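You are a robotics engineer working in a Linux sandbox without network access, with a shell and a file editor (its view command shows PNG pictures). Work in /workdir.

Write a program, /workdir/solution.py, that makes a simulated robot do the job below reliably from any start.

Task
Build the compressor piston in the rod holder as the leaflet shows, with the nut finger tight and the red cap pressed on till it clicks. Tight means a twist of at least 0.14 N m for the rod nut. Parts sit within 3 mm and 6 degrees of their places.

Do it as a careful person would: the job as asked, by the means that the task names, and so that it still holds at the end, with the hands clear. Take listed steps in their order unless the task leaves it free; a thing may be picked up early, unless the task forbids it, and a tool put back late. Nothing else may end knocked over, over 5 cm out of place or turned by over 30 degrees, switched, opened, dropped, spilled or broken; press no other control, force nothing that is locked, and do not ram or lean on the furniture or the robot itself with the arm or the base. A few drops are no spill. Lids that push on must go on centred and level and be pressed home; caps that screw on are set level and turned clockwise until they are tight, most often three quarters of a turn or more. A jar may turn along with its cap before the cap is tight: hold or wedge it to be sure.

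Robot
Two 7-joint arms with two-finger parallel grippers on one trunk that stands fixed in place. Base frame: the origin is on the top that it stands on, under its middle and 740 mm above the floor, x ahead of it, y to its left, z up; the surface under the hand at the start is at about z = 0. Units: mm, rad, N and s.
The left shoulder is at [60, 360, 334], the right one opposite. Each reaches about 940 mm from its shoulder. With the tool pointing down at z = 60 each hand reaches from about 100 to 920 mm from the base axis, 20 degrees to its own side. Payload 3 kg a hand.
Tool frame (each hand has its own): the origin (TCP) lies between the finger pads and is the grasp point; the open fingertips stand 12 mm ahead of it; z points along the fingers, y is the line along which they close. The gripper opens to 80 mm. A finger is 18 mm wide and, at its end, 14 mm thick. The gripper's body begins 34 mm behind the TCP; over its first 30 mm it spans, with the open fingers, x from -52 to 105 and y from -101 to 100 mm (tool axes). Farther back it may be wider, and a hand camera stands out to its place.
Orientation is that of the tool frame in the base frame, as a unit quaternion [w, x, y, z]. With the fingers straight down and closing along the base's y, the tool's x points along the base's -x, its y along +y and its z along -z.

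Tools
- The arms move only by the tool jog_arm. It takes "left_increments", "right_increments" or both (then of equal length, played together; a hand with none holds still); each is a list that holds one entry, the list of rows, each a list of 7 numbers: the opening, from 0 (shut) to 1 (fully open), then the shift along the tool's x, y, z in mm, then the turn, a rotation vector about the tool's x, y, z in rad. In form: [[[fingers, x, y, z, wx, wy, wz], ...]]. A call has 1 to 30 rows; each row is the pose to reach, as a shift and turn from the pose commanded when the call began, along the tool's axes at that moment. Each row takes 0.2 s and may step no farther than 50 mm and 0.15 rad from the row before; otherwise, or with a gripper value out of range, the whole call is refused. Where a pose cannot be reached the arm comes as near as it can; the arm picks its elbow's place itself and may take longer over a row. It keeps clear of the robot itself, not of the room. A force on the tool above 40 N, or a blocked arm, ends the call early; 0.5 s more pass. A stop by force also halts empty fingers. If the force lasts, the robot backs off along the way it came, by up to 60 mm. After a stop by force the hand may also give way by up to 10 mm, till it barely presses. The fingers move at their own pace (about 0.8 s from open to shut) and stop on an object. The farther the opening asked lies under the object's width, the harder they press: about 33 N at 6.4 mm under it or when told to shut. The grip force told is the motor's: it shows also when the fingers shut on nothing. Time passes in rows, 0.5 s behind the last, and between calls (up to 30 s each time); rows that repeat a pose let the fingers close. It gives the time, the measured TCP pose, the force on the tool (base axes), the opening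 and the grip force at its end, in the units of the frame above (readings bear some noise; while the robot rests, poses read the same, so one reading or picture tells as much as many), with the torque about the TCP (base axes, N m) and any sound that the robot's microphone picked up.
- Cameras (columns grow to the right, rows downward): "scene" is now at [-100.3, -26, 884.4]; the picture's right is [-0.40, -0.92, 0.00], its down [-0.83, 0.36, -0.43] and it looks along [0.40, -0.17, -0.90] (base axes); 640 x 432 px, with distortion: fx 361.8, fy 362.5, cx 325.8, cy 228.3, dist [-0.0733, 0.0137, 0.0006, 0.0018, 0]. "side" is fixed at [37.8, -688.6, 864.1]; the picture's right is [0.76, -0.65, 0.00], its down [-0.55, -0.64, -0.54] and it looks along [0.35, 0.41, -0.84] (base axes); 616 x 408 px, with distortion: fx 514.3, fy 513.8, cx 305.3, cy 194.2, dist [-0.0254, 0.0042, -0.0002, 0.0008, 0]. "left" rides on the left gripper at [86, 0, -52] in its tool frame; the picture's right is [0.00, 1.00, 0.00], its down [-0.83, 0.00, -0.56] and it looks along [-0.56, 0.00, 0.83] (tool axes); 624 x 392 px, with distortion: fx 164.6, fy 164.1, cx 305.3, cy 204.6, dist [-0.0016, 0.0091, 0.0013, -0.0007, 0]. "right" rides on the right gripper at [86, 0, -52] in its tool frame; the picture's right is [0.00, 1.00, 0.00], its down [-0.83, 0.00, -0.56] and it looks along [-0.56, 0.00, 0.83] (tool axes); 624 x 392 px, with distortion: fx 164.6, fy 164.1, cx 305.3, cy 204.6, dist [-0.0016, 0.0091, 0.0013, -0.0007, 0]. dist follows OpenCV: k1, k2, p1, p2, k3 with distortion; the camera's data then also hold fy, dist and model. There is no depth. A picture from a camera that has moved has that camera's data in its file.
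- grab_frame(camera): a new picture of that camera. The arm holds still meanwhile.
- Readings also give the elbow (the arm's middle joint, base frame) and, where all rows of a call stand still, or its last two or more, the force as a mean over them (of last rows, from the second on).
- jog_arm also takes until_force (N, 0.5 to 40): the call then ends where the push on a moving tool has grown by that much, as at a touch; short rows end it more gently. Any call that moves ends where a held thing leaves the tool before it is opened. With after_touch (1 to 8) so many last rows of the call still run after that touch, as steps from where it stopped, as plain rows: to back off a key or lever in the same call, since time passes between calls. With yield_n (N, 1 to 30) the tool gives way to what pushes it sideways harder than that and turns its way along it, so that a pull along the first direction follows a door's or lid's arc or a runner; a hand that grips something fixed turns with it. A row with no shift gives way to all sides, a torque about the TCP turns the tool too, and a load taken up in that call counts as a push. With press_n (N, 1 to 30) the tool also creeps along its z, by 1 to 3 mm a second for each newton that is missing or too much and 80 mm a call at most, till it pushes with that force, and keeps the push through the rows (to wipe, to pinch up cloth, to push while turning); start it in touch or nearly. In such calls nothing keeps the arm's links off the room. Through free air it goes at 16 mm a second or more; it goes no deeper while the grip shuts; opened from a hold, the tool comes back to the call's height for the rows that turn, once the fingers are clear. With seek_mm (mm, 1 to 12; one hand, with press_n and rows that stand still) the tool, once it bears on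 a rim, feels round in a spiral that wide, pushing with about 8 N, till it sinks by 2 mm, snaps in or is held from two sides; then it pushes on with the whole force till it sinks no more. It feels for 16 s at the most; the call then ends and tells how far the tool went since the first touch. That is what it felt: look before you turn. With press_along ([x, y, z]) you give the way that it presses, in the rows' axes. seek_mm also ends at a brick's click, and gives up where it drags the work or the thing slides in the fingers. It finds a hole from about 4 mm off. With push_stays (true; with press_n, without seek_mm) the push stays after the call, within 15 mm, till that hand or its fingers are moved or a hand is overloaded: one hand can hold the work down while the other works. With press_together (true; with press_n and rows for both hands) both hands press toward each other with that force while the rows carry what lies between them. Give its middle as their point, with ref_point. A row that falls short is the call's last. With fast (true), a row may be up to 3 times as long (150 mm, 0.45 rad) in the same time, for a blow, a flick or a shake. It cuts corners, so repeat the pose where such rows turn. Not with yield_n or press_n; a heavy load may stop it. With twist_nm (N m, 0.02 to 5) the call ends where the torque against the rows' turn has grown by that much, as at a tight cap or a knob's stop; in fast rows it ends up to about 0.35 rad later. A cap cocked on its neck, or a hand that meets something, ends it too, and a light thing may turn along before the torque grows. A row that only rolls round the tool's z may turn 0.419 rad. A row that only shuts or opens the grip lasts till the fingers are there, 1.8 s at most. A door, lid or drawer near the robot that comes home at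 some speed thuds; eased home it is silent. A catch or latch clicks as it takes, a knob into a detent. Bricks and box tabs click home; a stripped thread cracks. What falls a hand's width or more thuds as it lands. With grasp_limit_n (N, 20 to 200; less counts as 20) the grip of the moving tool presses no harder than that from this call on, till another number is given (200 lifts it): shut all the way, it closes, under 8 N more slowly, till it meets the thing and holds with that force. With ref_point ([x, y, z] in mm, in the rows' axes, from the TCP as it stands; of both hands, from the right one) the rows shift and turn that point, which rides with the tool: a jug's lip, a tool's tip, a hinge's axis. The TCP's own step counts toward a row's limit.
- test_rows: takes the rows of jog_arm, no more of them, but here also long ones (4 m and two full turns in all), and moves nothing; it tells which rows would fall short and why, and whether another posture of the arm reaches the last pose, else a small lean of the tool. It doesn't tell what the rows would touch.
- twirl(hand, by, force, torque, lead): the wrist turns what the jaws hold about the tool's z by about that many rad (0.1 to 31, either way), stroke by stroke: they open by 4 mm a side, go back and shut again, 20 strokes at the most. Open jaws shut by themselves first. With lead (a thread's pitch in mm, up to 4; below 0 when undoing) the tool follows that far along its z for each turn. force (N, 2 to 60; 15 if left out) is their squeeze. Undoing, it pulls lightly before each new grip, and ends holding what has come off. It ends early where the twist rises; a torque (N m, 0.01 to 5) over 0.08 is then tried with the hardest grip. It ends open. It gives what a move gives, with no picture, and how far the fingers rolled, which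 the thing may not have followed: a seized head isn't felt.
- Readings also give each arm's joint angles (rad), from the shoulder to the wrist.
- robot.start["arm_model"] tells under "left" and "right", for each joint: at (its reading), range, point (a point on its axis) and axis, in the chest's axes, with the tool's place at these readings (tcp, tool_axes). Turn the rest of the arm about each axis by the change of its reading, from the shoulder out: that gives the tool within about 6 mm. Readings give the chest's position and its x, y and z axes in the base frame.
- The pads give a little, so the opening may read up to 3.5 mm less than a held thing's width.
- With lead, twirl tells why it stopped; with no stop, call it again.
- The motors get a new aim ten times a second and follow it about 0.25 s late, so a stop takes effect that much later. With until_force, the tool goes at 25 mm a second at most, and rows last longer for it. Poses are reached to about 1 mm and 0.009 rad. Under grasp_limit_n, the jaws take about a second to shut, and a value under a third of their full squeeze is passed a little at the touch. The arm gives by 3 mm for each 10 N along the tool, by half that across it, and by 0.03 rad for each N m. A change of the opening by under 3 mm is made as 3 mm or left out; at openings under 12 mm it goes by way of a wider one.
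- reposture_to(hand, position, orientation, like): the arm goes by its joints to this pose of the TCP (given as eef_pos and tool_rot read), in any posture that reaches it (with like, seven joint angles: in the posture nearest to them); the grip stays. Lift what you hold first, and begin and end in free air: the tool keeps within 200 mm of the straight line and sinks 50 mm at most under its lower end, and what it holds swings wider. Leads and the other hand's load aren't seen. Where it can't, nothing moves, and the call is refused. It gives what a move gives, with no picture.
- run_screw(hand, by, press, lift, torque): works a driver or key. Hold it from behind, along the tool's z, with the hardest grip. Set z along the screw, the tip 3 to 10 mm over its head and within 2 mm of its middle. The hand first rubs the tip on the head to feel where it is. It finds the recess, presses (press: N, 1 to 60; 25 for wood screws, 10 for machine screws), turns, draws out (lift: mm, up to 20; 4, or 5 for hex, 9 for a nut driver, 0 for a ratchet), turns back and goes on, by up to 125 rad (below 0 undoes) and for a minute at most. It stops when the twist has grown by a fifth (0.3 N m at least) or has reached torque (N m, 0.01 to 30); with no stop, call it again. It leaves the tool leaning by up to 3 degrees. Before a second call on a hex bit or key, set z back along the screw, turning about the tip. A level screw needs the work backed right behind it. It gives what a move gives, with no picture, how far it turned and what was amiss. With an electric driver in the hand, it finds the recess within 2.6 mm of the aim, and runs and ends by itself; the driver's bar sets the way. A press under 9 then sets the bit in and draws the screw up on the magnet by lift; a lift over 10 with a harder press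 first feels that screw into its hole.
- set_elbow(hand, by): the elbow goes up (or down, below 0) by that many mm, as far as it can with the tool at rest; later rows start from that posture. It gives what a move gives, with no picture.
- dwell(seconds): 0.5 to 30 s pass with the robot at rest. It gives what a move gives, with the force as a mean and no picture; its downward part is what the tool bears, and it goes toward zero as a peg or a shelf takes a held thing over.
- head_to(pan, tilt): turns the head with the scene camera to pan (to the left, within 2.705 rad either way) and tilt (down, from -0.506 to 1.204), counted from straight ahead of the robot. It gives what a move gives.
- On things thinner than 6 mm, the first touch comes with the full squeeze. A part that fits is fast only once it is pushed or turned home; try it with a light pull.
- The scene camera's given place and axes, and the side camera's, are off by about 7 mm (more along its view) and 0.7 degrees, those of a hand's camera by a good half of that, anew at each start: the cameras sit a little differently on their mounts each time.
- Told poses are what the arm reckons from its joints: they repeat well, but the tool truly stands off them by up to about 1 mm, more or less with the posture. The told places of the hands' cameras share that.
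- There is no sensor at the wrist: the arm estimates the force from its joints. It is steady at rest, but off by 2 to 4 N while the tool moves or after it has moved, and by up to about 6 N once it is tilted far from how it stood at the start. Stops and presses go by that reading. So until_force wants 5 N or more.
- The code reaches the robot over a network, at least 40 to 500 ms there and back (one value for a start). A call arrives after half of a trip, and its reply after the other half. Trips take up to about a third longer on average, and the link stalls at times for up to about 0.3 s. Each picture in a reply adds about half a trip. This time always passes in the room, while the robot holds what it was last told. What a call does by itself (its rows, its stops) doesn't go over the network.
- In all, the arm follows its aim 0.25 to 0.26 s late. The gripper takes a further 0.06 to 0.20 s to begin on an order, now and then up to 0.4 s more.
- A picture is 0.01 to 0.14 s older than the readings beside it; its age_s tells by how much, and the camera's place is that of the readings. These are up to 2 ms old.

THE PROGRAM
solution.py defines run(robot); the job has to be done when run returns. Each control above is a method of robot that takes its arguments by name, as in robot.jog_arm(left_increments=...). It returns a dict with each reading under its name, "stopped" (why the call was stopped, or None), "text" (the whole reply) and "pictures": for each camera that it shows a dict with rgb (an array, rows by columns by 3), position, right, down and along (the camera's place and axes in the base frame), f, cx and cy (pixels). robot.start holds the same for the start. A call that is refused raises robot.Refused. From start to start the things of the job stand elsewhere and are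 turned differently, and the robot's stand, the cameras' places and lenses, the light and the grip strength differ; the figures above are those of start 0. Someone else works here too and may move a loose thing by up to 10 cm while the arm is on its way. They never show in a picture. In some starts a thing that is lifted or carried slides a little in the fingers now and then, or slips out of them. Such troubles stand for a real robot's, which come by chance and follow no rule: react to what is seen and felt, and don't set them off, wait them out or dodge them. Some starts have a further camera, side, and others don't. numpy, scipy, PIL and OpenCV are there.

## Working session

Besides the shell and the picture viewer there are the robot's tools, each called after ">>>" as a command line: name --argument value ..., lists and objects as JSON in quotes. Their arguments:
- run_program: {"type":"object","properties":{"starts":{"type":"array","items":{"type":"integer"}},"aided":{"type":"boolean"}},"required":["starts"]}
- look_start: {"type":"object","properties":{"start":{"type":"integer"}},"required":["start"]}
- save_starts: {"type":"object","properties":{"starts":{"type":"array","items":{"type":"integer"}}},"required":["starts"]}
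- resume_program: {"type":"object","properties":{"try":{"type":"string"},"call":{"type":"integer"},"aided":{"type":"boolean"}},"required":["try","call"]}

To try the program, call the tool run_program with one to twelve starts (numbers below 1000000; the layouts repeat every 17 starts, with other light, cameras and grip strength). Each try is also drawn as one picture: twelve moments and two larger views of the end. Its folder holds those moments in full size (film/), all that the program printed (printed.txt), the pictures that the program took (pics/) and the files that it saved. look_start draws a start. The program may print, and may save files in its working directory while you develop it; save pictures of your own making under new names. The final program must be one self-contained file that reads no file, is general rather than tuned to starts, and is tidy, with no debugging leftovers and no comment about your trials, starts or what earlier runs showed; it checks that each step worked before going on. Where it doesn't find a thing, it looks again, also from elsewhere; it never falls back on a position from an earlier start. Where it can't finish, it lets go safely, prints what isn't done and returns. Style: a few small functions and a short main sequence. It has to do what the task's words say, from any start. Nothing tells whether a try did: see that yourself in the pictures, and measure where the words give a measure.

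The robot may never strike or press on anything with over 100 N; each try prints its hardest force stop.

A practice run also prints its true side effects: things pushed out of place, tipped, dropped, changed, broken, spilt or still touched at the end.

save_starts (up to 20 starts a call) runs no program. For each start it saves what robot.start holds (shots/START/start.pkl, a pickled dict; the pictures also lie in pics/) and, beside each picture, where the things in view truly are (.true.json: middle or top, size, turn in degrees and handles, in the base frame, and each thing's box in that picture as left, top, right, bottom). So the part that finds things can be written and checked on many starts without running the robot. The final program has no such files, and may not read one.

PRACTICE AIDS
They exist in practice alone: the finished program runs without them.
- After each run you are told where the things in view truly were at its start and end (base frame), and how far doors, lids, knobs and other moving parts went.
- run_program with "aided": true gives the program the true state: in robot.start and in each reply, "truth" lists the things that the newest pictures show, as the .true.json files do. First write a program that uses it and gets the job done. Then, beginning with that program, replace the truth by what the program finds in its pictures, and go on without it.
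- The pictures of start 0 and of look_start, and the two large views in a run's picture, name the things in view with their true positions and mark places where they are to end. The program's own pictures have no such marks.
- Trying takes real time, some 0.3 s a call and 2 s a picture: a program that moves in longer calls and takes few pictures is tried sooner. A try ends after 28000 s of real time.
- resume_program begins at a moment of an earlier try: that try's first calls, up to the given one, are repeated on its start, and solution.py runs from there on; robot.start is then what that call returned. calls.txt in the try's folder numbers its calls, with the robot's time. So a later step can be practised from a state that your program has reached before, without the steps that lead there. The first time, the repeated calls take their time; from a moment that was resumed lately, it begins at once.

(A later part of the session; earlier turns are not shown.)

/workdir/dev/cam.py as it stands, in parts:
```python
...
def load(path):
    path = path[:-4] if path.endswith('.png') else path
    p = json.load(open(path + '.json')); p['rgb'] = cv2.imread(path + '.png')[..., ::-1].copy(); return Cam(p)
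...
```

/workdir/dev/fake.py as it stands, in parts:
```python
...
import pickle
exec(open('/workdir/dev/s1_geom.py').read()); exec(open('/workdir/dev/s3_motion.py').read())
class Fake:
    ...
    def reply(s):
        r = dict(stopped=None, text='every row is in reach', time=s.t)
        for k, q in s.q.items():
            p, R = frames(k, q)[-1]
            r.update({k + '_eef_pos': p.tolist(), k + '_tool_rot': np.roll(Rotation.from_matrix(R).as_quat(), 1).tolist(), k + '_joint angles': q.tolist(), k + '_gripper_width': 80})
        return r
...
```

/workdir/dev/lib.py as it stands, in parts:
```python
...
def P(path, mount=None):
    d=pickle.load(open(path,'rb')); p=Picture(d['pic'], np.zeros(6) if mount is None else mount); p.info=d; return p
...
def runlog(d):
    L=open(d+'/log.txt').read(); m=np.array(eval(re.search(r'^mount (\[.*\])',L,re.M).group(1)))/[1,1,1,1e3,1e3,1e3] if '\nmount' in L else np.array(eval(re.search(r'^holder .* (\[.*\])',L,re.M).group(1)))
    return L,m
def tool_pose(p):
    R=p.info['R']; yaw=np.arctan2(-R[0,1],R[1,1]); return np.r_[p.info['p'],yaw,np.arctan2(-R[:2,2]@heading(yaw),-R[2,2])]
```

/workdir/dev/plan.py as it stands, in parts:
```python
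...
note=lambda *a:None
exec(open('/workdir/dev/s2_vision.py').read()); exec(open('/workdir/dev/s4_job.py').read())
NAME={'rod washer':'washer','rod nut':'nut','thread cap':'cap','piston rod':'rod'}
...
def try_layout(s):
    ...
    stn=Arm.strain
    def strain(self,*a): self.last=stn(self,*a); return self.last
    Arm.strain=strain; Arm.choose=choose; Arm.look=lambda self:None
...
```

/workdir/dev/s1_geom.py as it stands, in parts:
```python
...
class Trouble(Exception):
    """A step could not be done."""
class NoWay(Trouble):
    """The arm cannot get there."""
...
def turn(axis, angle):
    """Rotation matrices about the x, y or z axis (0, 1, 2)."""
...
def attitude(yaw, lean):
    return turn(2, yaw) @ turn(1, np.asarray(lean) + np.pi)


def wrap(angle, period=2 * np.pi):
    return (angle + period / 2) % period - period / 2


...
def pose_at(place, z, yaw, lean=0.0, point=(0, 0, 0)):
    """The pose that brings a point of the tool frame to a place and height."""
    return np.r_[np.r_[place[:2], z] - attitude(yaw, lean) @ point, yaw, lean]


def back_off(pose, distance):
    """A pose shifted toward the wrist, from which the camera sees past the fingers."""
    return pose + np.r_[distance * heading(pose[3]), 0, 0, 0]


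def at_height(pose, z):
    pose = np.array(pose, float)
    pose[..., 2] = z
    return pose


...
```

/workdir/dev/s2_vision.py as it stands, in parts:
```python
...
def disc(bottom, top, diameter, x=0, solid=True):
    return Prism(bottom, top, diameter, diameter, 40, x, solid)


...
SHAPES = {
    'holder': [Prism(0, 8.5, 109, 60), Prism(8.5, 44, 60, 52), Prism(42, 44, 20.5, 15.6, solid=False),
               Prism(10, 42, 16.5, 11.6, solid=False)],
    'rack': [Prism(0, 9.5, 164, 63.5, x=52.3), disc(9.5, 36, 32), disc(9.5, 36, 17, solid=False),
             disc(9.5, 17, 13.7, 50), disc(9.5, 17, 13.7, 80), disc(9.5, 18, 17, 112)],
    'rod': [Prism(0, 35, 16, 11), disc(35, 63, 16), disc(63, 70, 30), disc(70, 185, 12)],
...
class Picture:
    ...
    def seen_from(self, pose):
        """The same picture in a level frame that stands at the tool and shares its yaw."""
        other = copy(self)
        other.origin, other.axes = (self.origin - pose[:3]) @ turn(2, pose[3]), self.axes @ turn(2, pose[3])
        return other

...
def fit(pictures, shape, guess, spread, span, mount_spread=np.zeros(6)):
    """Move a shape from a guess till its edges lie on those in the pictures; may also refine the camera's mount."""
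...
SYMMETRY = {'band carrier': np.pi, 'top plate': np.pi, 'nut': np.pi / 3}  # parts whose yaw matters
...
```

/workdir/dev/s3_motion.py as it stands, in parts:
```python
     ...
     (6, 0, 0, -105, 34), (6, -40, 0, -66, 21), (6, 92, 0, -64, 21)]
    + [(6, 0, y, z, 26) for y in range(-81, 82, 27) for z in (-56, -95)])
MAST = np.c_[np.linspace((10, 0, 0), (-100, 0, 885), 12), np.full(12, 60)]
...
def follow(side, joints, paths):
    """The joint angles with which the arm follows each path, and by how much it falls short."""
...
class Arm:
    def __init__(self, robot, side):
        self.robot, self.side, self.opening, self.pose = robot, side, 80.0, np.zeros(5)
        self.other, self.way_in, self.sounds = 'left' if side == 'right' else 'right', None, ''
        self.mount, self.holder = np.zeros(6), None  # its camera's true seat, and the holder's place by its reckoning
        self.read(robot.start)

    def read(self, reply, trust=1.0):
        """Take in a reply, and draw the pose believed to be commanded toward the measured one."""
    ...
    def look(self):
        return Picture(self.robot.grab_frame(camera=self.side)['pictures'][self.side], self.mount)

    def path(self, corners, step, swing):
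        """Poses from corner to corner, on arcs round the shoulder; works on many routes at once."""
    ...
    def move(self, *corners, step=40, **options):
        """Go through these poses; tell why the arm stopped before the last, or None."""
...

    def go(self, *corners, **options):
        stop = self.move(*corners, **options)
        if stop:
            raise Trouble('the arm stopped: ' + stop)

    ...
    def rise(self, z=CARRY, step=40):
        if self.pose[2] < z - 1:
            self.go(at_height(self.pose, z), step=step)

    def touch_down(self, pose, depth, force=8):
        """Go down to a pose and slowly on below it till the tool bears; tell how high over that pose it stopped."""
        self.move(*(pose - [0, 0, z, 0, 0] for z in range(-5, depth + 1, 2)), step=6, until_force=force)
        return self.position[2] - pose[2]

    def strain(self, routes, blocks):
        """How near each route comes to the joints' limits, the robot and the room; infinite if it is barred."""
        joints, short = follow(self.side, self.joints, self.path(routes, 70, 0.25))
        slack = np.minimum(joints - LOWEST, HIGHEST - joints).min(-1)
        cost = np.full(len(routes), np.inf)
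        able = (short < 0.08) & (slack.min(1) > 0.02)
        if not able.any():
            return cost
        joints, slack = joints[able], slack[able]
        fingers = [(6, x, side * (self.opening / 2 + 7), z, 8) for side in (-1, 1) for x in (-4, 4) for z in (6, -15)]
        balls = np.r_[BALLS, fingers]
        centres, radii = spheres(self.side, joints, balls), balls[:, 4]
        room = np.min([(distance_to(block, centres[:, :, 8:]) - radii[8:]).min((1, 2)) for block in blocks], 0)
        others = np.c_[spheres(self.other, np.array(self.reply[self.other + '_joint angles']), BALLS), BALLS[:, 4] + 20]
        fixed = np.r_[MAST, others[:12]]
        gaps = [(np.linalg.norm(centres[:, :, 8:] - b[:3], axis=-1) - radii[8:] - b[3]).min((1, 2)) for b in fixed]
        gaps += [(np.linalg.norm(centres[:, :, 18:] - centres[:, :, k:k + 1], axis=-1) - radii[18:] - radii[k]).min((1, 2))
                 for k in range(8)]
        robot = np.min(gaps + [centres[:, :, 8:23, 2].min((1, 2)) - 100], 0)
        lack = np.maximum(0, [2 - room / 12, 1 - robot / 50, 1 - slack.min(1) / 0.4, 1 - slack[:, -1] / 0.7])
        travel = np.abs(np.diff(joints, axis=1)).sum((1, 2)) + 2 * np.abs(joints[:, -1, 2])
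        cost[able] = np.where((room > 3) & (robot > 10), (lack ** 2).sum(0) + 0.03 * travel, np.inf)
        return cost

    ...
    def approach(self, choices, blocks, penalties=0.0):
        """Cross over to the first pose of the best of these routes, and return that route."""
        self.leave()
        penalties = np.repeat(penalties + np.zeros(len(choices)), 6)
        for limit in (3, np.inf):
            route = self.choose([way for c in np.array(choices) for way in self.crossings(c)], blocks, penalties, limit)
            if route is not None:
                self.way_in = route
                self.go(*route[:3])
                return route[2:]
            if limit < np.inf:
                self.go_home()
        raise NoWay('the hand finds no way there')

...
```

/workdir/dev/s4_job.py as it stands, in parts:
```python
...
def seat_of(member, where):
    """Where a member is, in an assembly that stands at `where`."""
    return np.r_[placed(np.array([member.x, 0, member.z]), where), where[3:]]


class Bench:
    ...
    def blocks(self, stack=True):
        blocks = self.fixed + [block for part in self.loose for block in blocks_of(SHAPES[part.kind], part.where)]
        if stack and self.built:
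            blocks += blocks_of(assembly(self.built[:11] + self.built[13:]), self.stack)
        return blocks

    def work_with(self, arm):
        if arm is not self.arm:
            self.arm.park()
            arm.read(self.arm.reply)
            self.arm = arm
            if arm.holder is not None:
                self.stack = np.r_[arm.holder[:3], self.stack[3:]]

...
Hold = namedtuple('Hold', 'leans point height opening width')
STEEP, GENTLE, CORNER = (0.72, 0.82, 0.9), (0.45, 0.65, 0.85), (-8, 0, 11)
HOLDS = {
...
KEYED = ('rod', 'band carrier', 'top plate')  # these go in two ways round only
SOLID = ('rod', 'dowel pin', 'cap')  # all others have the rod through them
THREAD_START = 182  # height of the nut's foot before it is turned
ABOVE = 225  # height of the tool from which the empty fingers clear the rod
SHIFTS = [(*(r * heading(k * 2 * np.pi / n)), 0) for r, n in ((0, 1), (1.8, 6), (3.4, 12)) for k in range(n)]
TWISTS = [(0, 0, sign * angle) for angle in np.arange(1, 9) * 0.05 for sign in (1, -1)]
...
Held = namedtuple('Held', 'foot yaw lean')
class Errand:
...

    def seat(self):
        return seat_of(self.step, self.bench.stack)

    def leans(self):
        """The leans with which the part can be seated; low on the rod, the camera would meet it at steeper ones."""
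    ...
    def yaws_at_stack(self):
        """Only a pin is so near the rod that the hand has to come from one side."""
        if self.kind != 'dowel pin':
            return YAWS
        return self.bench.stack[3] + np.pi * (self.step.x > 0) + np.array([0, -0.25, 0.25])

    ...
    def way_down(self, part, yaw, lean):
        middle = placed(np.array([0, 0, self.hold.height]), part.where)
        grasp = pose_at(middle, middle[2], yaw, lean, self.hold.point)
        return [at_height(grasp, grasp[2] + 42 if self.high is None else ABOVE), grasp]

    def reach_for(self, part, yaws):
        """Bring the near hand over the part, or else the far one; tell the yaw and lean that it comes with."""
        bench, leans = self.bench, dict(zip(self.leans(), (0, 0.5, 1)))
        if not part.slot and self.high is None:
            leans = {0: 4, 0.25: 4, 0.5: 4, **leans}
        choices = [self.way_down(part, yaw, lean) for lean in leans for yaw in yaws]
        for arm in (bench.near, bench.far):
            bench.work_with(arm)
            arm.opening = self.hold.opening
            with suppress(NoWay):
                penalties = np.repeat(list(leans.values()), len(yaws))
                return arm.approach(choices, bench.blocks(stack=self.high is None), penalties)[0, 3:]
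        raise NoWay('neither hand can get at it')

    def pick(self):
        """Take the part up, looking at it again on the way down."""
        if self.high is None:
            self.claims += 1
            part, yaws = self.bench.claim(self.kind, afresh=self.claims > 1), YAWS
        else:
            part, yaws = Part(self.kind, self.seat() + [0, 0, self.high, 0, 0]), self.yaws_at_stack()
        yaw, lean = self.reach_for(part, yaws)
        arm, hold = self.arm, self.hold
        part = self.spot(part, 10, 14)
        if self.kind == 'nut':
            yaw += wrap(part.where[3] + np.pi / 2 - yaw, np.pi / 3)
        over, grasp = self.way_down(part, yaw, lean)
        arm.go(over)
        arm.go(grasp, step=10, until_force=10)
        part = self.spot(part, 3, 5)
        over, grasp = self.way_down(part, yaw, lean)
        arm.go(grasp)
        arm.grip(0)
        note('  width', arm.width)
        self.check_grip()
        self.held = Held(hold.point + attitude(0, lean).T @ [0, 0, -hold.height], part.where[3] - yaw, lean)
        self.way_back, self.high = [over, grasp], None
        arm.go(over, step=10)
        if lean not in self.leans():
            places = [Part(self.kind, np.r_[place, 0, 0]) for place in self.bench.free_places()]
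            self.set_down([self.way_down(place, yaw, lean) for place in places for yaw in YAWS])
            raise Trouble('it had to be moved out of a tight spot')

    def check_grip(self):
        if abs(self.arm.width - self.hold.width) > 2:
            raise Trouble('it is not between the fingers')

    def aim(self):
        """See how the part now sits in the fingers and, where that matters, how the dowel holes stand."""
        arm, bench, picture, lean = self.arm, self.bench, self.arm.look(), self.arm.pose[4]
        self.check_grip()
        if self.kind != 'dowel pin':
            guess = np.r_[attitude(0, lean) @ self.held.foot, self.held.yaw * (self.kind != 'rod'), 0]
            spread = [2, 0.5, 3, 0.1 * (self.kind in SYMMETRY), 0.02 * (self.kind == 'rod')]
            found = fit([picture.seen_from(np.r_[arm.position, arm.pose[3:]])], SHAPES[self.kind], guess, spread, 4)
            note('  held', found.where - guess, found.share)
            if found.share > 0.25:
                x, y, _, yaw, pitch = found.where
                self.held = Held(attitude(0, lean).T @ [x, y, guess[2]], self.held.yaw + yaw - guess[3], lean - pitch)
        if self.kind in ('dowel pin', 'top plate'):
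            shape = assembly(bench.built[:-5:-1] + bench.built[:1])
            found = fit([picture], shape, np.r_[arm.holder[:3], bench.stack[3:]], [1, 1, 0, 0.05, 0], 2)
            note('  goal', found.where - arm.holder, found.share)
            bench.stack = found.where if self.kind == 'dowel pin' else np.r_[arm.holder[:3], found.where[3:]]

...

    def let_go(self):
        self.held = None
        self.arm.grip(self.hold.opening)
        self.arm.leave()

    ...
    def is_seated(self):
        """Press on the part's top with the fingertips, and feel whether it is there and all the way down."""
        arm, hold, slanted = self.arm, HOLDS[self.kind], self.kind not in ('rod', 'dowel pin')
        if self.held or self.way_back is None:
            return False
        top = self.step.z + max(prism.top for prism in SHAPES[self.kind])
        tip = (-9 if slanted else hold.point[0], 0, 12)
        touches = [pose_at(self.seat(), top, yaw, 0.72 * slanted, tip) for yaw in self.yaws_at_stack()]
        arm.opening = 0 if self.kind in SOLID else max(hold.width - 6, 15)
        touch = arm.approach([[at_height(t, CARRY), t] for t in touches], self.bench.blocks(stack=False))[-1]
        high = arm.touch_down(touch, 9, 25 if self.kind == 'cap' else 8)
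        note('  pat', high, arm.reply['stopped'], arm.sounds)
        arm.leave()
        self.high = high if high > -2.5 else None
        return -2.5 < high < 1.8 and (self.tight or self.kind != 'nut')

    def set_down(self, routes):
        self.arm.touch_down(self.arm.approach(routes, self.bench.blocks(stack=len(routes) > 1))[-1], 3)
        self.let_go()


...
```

View /workdir/v/t2.png

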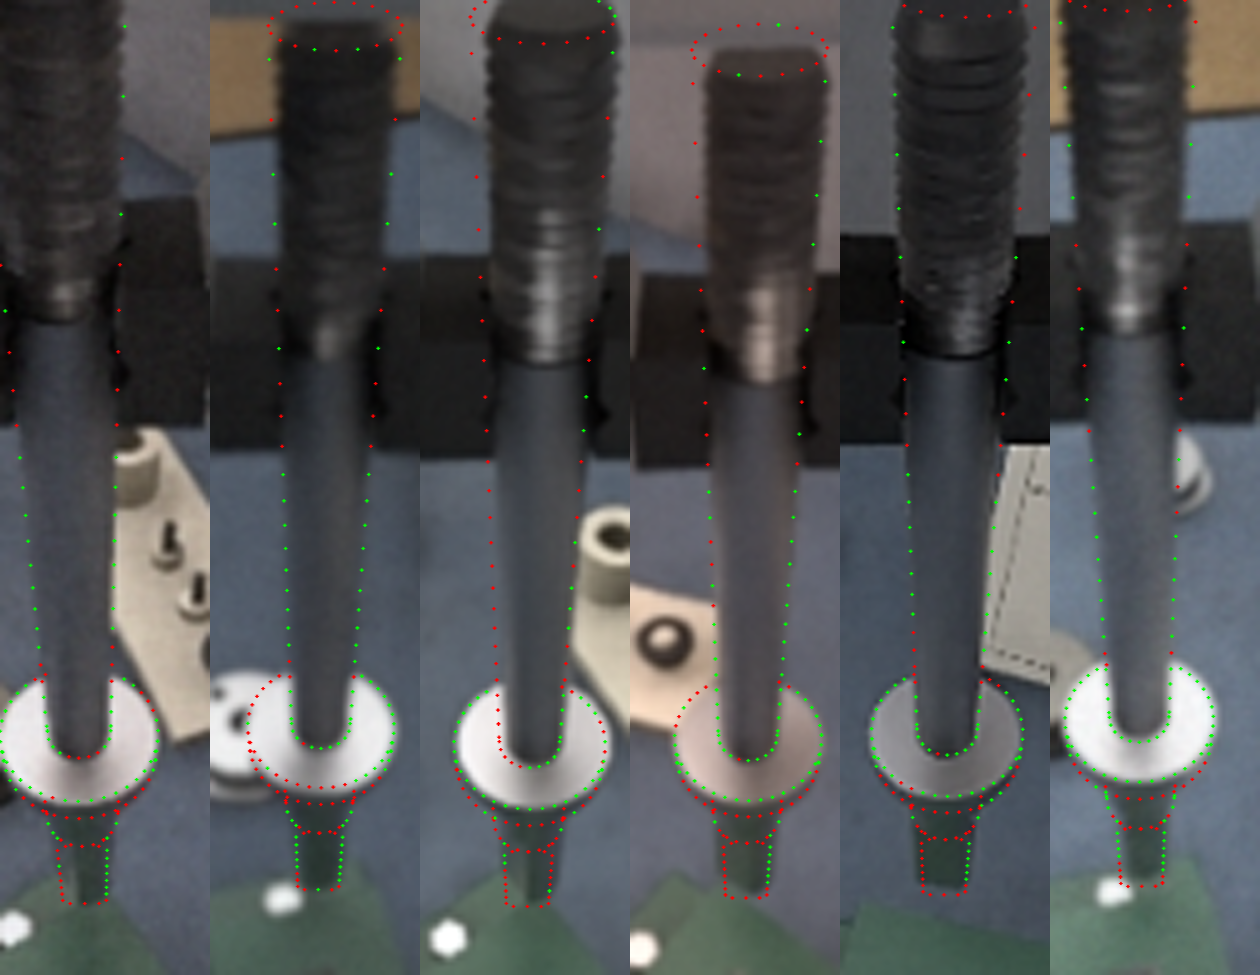

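```bash
cd /workdir; cat > dev/t4.py <<'E'
from lib import *
exec(open('/workdir/dev/s4_job.py').read())
for d in sorted(glob.glob('/workdir/runs/02[3-9]*')):
    try: L,m=runlog(d)
    except Exception as e: continue
    for f in sorted(glob.glob(d+'/p[0-9]*.pkl'))[:22]:
        if 'aim/look' not in pickle.load(open(f,'rb'))['who']: continue
        p=P(f,m.copy())
        if 10<p.info['w']<13 and p.info['truth']:
            T={t['name']:t for t in p.info['truth']}['piston rod']
            tp=tool_pose(p); q=p.seen_from(tp); t=time.time()
            tr=(np.array(T['centre'])-tp[:3])@turn(2,tp[3])
            guess=np.array([0,0,-156.-23*(tr[2]<-70),0,0])
            fs=[fit([q],SHAPES['rod'],guess,[2,0.5,z,0,0],4) for z in (0,3)]
            print(d[-11:],f[-7:-4],*[((b.where-guess)[:3],round(b.share,2)) for b in fs],'true',tr,T['tilt'],round(time.time()-t,2))
E
dev/py dev/t4.py | sed 's/np.float..//g; s/array//g'
```

```text
025_start55 044 (([-0.78, -0.05,  0.  ]), (0.44)) (([-0.28, -0.02, -0.76]), (0.45)) true [  0.35  -0.37 -64.  ] 0 0.15
025_start56 044 (([-0.45, -0.02,  0.  ]), (0.46)) (([ 0.48,  0.02, -1.23]), (0.5)) true [  0.13   0.19 -63.5 ] 0 0.13
025_start57 044 (([0.88, 0.34, 0.  ]), (0.44)) (([ 1.19,  0.35, -0.26]), (0.44)) true [  0.75   0.11 -63.4 ] 1 0.13
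025_start58 047 (([ 0.77, -0.11,  0.  ]), (0.48)) (([ 0.31, -0.13,  0.43]), (0.49)) true [ -0.29  -0.06 -63.6 ] 1 0.12
025_start59 045 (([-0.49,  0.16,  0.  ]), (0.45)) (([-0.15,  0.16, -0.33]), (0.46)) true [ -1.09  -0.27 -64.1 ] 0 0.13
025_start60 043 (([-1.  , -0.41,  0.  ]), (0.42)) (([-0.16, -0.44, -1.24]), (0.44)) true [  1.56   0.13 -64.8 ] 0 0.15
025_start60 052 (([ 1.2, -0.8,  0. ]), (0.44)) (([ 1.73, -0.84, -0.62]), (0.45)) true [  2.55  -0.04 -63.4 ] 1 0.12
025_start60 061 (([ 0.96, -0.82,  0.  ]), (0.43)) (([ 1.76, -0.86, -1.09]), (0.44)) true [  2.62   0.31 -63.7 ] 0 0.13
025_start60 070 (([ 1.32, -1.22,  0.  ]), (0.44)) (([ 2.02, -1.23, -0.93]), (0.45)) true [  2.47  -0.52 -63.8 ] 1 0.13
025_start60 079 (([ 0.62, -1.32,  0.  ]), (0.41)) (([ 1.13, -1.26, -0.85]), (0.42)) true [  2.04  -0.93 -63.7 ] 1 0.14
026_start56 043 (([0.07, 0.11, 0.  ]), (0.42)) (([ 0.88,  0.08, -1.45]), (0.45)) true [ -0.28   0.11 -63.7 ] 0 0.13
026_start60 049 (([-0.22, -0.13,  0.  ]), (0.42)) (([-0.74, -0.11,  0.74]), (0.42)) true [  0.68   0.18 -63.7 ] 0 0.14
027_start60 076 (([0.69, 0.08, 0.  ]), (0.45)) (([ 1.95,  0.07, -1.5 ]), (0.47)) true [  1.46   1.07 -86.5 ] 1 0.13
027_start61 077 (([ 0.38, -1.04,  0.  ]), (0.45)) (([ 0.78, -1.04, -0.47]), (0.46)) true [  0.26  -0.18 -62.5 ] 0 0.13
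027_start63 076 (([-0.65, -0.45,  0.  ]), (0.44)) (([-0.52, -0.46, -0.12]), (0.44)) true [ -0.45   0.24 -64.5 ] 0 0.13
027_start68 077 (([-0.69,  0.28,  0.  ]), (0.43)) (([ 0.02,  0.26, -1.17]), (0.46)) true [ -0.53  -0.08 -64.4 ] 0 0.11
```

```bash
cd /workdir; for r in runs/0[12]*; do [ -f $r/log.txt ] && awk -v r=$r '/^STEP/{s=$0;n++} /left the tool/&&/^[0-9]/{print r, n, s, $4, $6, $8,$9,$10} /not where it was/{print r,n,s,"MOVED"} END{print r, "steps", n}' $r/log.txt; done | grep -v "steps $"
```

```text
runs/023_start52 12 STEP dowel pin 145 MOVED
runs/023_start52 steps 12
runs/024_start51 4 STEP ring carrier 100 MOVED
runs/024_start51 steps 15
runs/024_start53 steps 17
runs/024_start54 steps 13
runs/025_start55 steps 17
runs/025_start56 8 STEP ring carrier 0 127 MOVED
runs/025_start56 steps 12
runs/025_start57 steps 6
runs/025_start58 steps 17
runs/025_start59 8 STEP ring carrier 0 127 MOVED
runs/025_start59 steps 17
runs/025_start60 steps 1
runs/026_start56 steps 17
runs/026_start60 steps 2
runs/027_start60 steps 1
runs/027_start61 steps 13
runs/027_start63 steps 2
runs/027_start68 steps 17
```

```bash
cd /workdir; grep -c "left the tool" runs/*/log.txt | grep -v ":0"; grep -c "thud" runs/*/log.txt | grep -v ":0"; grep -E "TROUBLE" runs/02[2-7]*/log.txt | sed 's/stopped in row [0-9]*//' | cut -c1-140 | sort | uniq -c
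```

```text
runs/005_start0/log.txt:1
runs/009_start0/log.txt:1
runs/024_start53/log.txt:1
runs/024_start54/log.txt:2
runs/025_start57/log.txt:1
runs/025_start58/log.txt:1
runs/009_start0/log.txt:1
runs/023_start52/log.txt:1
runs/024_start54/log.txt:2
runs/027_start61/log.txt:11
      2 runs/023_start52/log.txt:TROUBLE it did not go down
      1 runs/023_start52/log.txt:TROUBLE it is not where it was
      1 runs/024_start51/log.txt:TROUBLE it did not go down
      1 runs/024_start51/log.txt:TROUBLE it is not where it was
      2 runs/024_start51/log.txt:TROUBLE it is nowhere to be seen
      1 runs/024_start53/log.txt:TROUBLE the arm stopped:  (left hand): the held thing left the tool; the commanded pose is now the measured one
      2 runs/024_start54/log.txt:TROUBLE it is nowhere to be seen
      2 runs/024_start54/log.txt:TROUBLE the arm stopped:  (left hand): the held thing left the tool; the commanded pose is now the measured one
      1 runs/025_start56/log.txt:TROUBLE it does not go down onto its seat
      1 runs/025_start56/log.txt:TROUBLE it is not where it was
      1 runs/025_start57/log.txt:TROUBLE the arm stopped:  (left hand): the held thing left the tool; the commanded pose is now the measured one
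      2 runs/025_start58/log.txt:TROUBLE it is nowhere to be seen
      1 runs/025_start58/log.txt:TROUBLE the arm stopped:  (left hand): the held thing left the tool; the commanded pose is now the measured one
      1 runs/025_start59/log.txt:TROUBLE it is not where it was
      1 runs/025_start60/log.txt:TROUBLE it does not go down onto its seat
     10 runs/026_start60/log.txt:TROUBLE the hand finds no way there
      9 runs/027_start60/log.txt:TROUBLE it is not between the fingers
      9 runs/027_start61/log.txt:TROUBLE it is not between the fingers
     10 runs/027_start63/log.txt:TROUBLE the arm stopped:  (left hand): the force on the tool passed its limit at 40 N (the readings are from after 
```

```bash
cd /workdir; cat > /tmp/ed.py <<'E'
import re
def sub(f,a,b):
    s=open(f).read(); assert s.count(a)==1,(f,a,s.count(a)); open(f,'w').write(s.replace(a,b))
def between(f,a,b,new):
    s=open(f).read(); i=s.index(a); j=s.index(b,i+1); open(f,'w').write(s[:i]+new+s[j:])
M='/workdir/dev/s3_motion.py'; J='/workdir/dev/s4_job.py'; V='/workdir/dev/s2_vision.py'; G='/workdir/dev/s1_geom.py'; S='/workdir/dev/shim.py'
E
cat > /tmp/e1.py <<'E'
exec(open('/tmp/ed.py').read())
sub(M,"+ [(6, 0, y, z, 26) for y in range(-81, 82, 27) for z in (-56, -95)])","+ [(6, x, y, z, r) for y in range(-81, 82, 27) for x, z, r in ((0, -56, 26), (-14, -92, 24), (14, -92, 24))])")
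between(M,"    def touch_down(","    def strain(",'''    def touch_down(self, pose, near, depth, force=8):
        """Go down through a pose till the tool bears, slowest from `near` over it; tell how high over it that was."""
        heights = np.r_[near:near - 14:-1, near - 14:-depth:-2.5]
        self.move(*(pose + [0, 0, z, 0, 0] for z in heights[heights > -depth]), step=6, until_force=force)
        return self.position[2] - pose[2]

''')
sub(M,'''        joints, short = follow(self.side, self.joints, self.path(routes, 70, 0.25))
''','''        paths = self.path(routes, 70, 0.25)
        joints, short = follow(self.side, self.joints, paths)
''')
sub(M,'''        if not able.any():
''','''        for bump in self.bumps:
            able &= np.hypot(np.linalg.norm(paths[..., :3] - bump[:3], axis=-1), 80 * wrap(paths[..., 3] - bump[3])).min(1) > 45
        if not able.any():
''')
sub(M,'''                self.go(*route[:3])
                return route[2:]
''','''                self.go(*route[:3], watch=True)
                return route[2:]
''')
sub(M,'''    def go(self, *corners, **options):
        stop = self.move(*corners, **options)
        if stop:
''','''    def go(self, *corners, watch=False, **options):
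        """Go through these poses or fail; with `watch`, later routes shun the pose at which the arm meets something."""
        stop = self.move(*corners, **options)
        if stop and watch and 'left the tool' not in stop:
            self.bumps.append(self.pose)
        if stop:
''')
sub(M,"        self.other, self.way_in, self.sounds = 'left' if side == 'right' else 'right', None, ''\n","        self.other, self.way_in, self.bumps, self.sounds = 'left' if side == 'right' else 'right', None, [], ''\n")

between(J,"    def reach_for(","    def pick(",'''    def reach_for(self, part, yaws):
        """Bring a hand over the part: the near one if it can, and if at all possible with a lean that suits the seat."""
        bench, leans = self.bench, self.leans()
        options = [(bench.near, leans), (bench.far, leans)]
        if not part.slot and self.high is None:
            options += [(bench.far, UPRIGHT), (bench.near, UPRIGHT)]
        for arm, leans in options:
            bench.work_with(arm)
            arm.opening = self.hold.opening
            with suppress(NoWay):
                choices = [self.way_down(part, yaw, lean) for lean in leans for yaw in yaws]
                penalties = np.repeat(np.arange(len(leans)) / 2, len(yaws))
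                return arm.approach(choices, bench.blocks(stack=self.high is None), penalties)[0, 3:]
        raise NoWay('neither hand can get at it')

''')
sub(J,"STEEP, GENTLE, CORNER = (0.72, 0.82, 0.9), (0.45, 0.65, 0.85), (-8, 0, 11)","STEEP, GENTLE, UPRIGHT, CORNER = (0.72, 0.82, 0.9), (0.45, 0.65, 0.85), (0, 0.25, 0.5), (-8, 0, 11)")
between(J,"    def aim(","    def let_go(",'''    def gauge(self):
        """Feel on the holder's top how far the rod hangs out of the fingers."""
        arm = self.arm
        slide = arm.touch_down(at_height(arm.pose, RIMS['rod'] + self.held.foot[2]), 7, 7)
        note('  gauge', slide)
        self.held = self.held._replace(foot=self.held.foot + [0, 0, slide])
        arm.rise(arm.pose[2] + 20)

    def aim(self):
        """See how the part now sits in the fingers or, for a pin, where its hole is."""
        arm, bench, picture, lean = self.arm, self.bench, self.arm.look(), self.arm.pose[4]
        self.check_grip()
        if self.kind == 'dowel pin':
            hole = [disc(RIMS[self.kind], RIMS[self.kind], 6.8, self.step.x)]
            found = fit([picture], hole, np.r_[arm.holder[:3], bench.stack[3:]], [1, 1, 0, 0.3, 0], 10)
            note('  goal', found.where - arm.holder, found.share)
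            bench.stack = found.where
            return
        guess = np.r_[attitude(0, lean) @ self.held.foot, self.held.yaw, 0]
        spread = [2, 0.5, 3, 0.1 * (self.kind in SYMMETRY), 0]
        found = fit([picture.seen_from(np.r_[arm.position, arm.pose[3:]])], SHAPES[self.kind], guess, spread, 4)
        note('  held', found.where - guess, found.share)
        if found.share > 0.25:
            self.held = Held(attitude(0, lean).T @ np.r_[found.where[:2], guess[2]], found.where[3], self.held.lean)

    def way_to_seat(self, yaw):
        """The poses well over the rim that the part has to pass, just over that rim, and on the seat."""
        goal, rim = self.seat(), RIMS.get(self.kind, ROD_TOP)
        heights = 85 if self.kind == 'rod' else ROD_TOP + 20, rim + 7, THREAD_START if self.kind == 'nut' else goal[2]
        return [pose_at(goal, z, yaw, self.held.lean, self.held.foot) for z in heights]

    def lower(self, yaw):
        """Lower the part till it bears; where it catches, lift it a little and try close by."""
        arm = self.arm
        arm.go(*self.way_to_seat(yaw)[:2], step=15)
        arm.read(arm.reply)
        for x, y, twist in SHIFTS[:7] + TWISTS * (self.kind in ('rod', 'top plate')) + SHIFTS[7:]:
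            seated = self.way_to_seat(yaw + twist)[-1] + [x, y, 0, 0, 0]
            high = arm.touch_down(seated, arm.pose[2] - seated[2], 6)
            note('  lower', np.array([x, y, twist]), arm.position - seated[:3], arm.reply['stopped'])
            self.check_grip()
            if high < 5.5:
                return
            arm.rise(arm.pose[2] + 3)
        if self.kind == 'rod':
            self.held = self.held._replace(yaw=self.held.yaw + np.pi / 4)
        if self.kind in SOLID or self.step.z + high > 178:
            raise Trouble('it does not go down onto its seat')

    def place(self):
        """Bring the part over its seat, put it down and let go."""
        arm, bench, keyed = self.arm, self.bench, self.kind in KEYED
        yaws = bench.stack[3] - self.held.yaw + np.array([0, np.pi]) if keyed else self.yaws_at_stack()
        aside = {'rod': 19, 'dowel pin': 35}.get(self.kind, 70)
        routes = [[back_off(way[0], aside), *way] for way in map(self.way_to_seat, yaws)]
        yaw = arm.approach(routes, bench.blocks(stack=False))[0, 3]
        if self.kind == 'rod':
            self.gauge()
        self.aim()
        if keyed:
            yaw += wrap(bench.stack[3] - self.held.yaw - yaw, np.pi)
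        self.lower(yaw)
        if self.kind == 'cap':
            arm.move(arm.pose - [0, 0, 10, 0, 0], step=2, until_force=18)
        if self.kind == 'top plate':
            error = wrap(arm.holder[3] - self.held.yaw - arm.pose[3], np.pi)
            note('  align', error)
            arm.go(at_height(self.way_to_seat(arm.pose[3] + error)[-1], arm.pose[2]))
            bench.stack = arm.holder
        self.let_go()

''')
sub(J,"THREAD_START = 182 ","ROD_TOP = 195\nRIMS = {'rod': 44, 'dowel pin': 157}  # heights of the holes that these go into\nTHREAD_START = 182 ")
sub(J,"high = arm.touch_down(touch, 9, 25 if","high = arm.touch_down(touch, 6, 9, 25 if")
sub(J,"stack=len(routes) > 1))[-1], 3)","stack=len(routes) > 1))[-1], 8, 3)")
sub(J,'''    def seat(self):
        return seat_of(self.step, self.bench.stack)
''','''    def seat(self):
        """Only a pin's seat is taken from where the stack was last seen; all other parts are centred on the holder."""
        return seat_of(self.step, self.bench.stack if self.step.x else self.arm.holder)
''')
E
python /tmp/e1.py; dev/mk; dev/py dev/plan.py 0 1 2 3 4 5 6 7 8 > /tmp/p1.txt & dev/py dev/plan.py 9 10 11 12 13 14 15 16; wait; cat /tmp/p1.txt
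```

```text
1035 solution.py
9 cal 1.2 1.4 (F0.00 2.4) 0.1 0.1 1.2 0.2 1.6 0.3 1.3 0.1 0.3 0.2 2.0 2.1 0.4 1.7 2.4 1.2 homes 5
10 cal 0.9 1.4 0.6 0.1 0.7 0.5 1.4 1.3 0.8 0.5 0.3 0.1 2.0 2.1 0.4 1.7 1.2 ? homes 3
11 cal 0.8 1.3 1.5 0.2 0.2 0.3 0.7 0.5 1.1 0.2 0.2 0.2 1.9 2.0 0.4 1.7 1.2 0.2 homes 1
12 cal 1.3 1.3 (F0.00 1.4) 0.2 0.1 0.5 0.2 1.9 0.2 1.3 0.1 0.5 0.2 2.3 2.4 0.4 1.7 1.1 3.1 homes 5
13 cal 1.5 1.3 0.5 0.2 1.0 0.2 1.6 0.2 1.2 1.4 0.7 0.1 2.2 2.3 0.6 1.7 1.1 ? homes 3
14 cal 0.9 1.1 0.7 1.0 0.2 2.2 0.4 0.4 0.2 1.8 0.5 0.8 1.9 2.0 0.3 1.7 F1.6 ? homes 6
15 cal 1.1 1.4 1.2 0.1 0.4 0.4 2.3 0.4 1.0 0.2 0.2 0.4 2.1 2.1 0.5 1.8 0.9 ? homes 2
16 cal 1.3 1.3 0.4 0.2 1.7 0.2 0.6 0.2 ? 0.2 0.3 0.2 2.0 2.1 0.3 1.7 1.4 0.3 homes 2
0 cal 0.9 1.1 0.7 0.4 0.2 1.4 0.2 1.8 0.1 1.6 0.4 0.6 1.9 2.0 0.7 1.7 F2.9 1.5 homes 5
1 cal 1.3 1.3 2.4 0.2 0.6 0.2 0.5 0.3 0.7 0.1 0.3 0.2 1.9 2.1 0.4 1.7 1.3 ? homes 3
2 cal 1.4 1.3 0.4 0.1 1.4 0.2 0.4 0.3 1.4 0.2 0.3 0.3 2.0 2.1 0.3 1.7 1.2 ? homes 3
3 cal 0.9 1.4 0.4 0.2 1.4 0.4 1.5 0.3 0.5 0.1 0.2 0.1 1.9 2.0 0.5 1.7 3.1 ? homes 4
4 cal 1.3 1.3 0.5 0.2 1.7 0.2 0.6 0.8 0.9 0.1 0.2 0.1 2.0 2.1 0.4 1.7 1.2 ? homes 2
5 cal 0.9 1.1 0.9 1.0 0.3 0.7 0.5 2.2 0.2 1.5 0.5 0.4 2.3 2.0 0.7 1.7 (F0.25 2.8) 0.9 (0.00 2.9) 1.0 homes 9
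6 cal 1.3 1.3 0.8 0.1 1.1 0.2 0.3 0.2 1.4 0.1 0.3 0.1 2.5 2.3 0.5 1.8 1.5 ? homes 2
7 cal 1.3 1.3 0.5 0.2 1.9 0.2 1.8 0.5 1.3 0.1 0.2 0.2 2.1 2.2 0.3 1.8 1.1 2.7 homes 4
8 cal 1.2 1.3 2.1 0.2 1.3 0.2 1.5 0.4 1.4 0.2 0.4 0.2 2.2 2.2 0.3 1.7 1.2 ? homes 3
```

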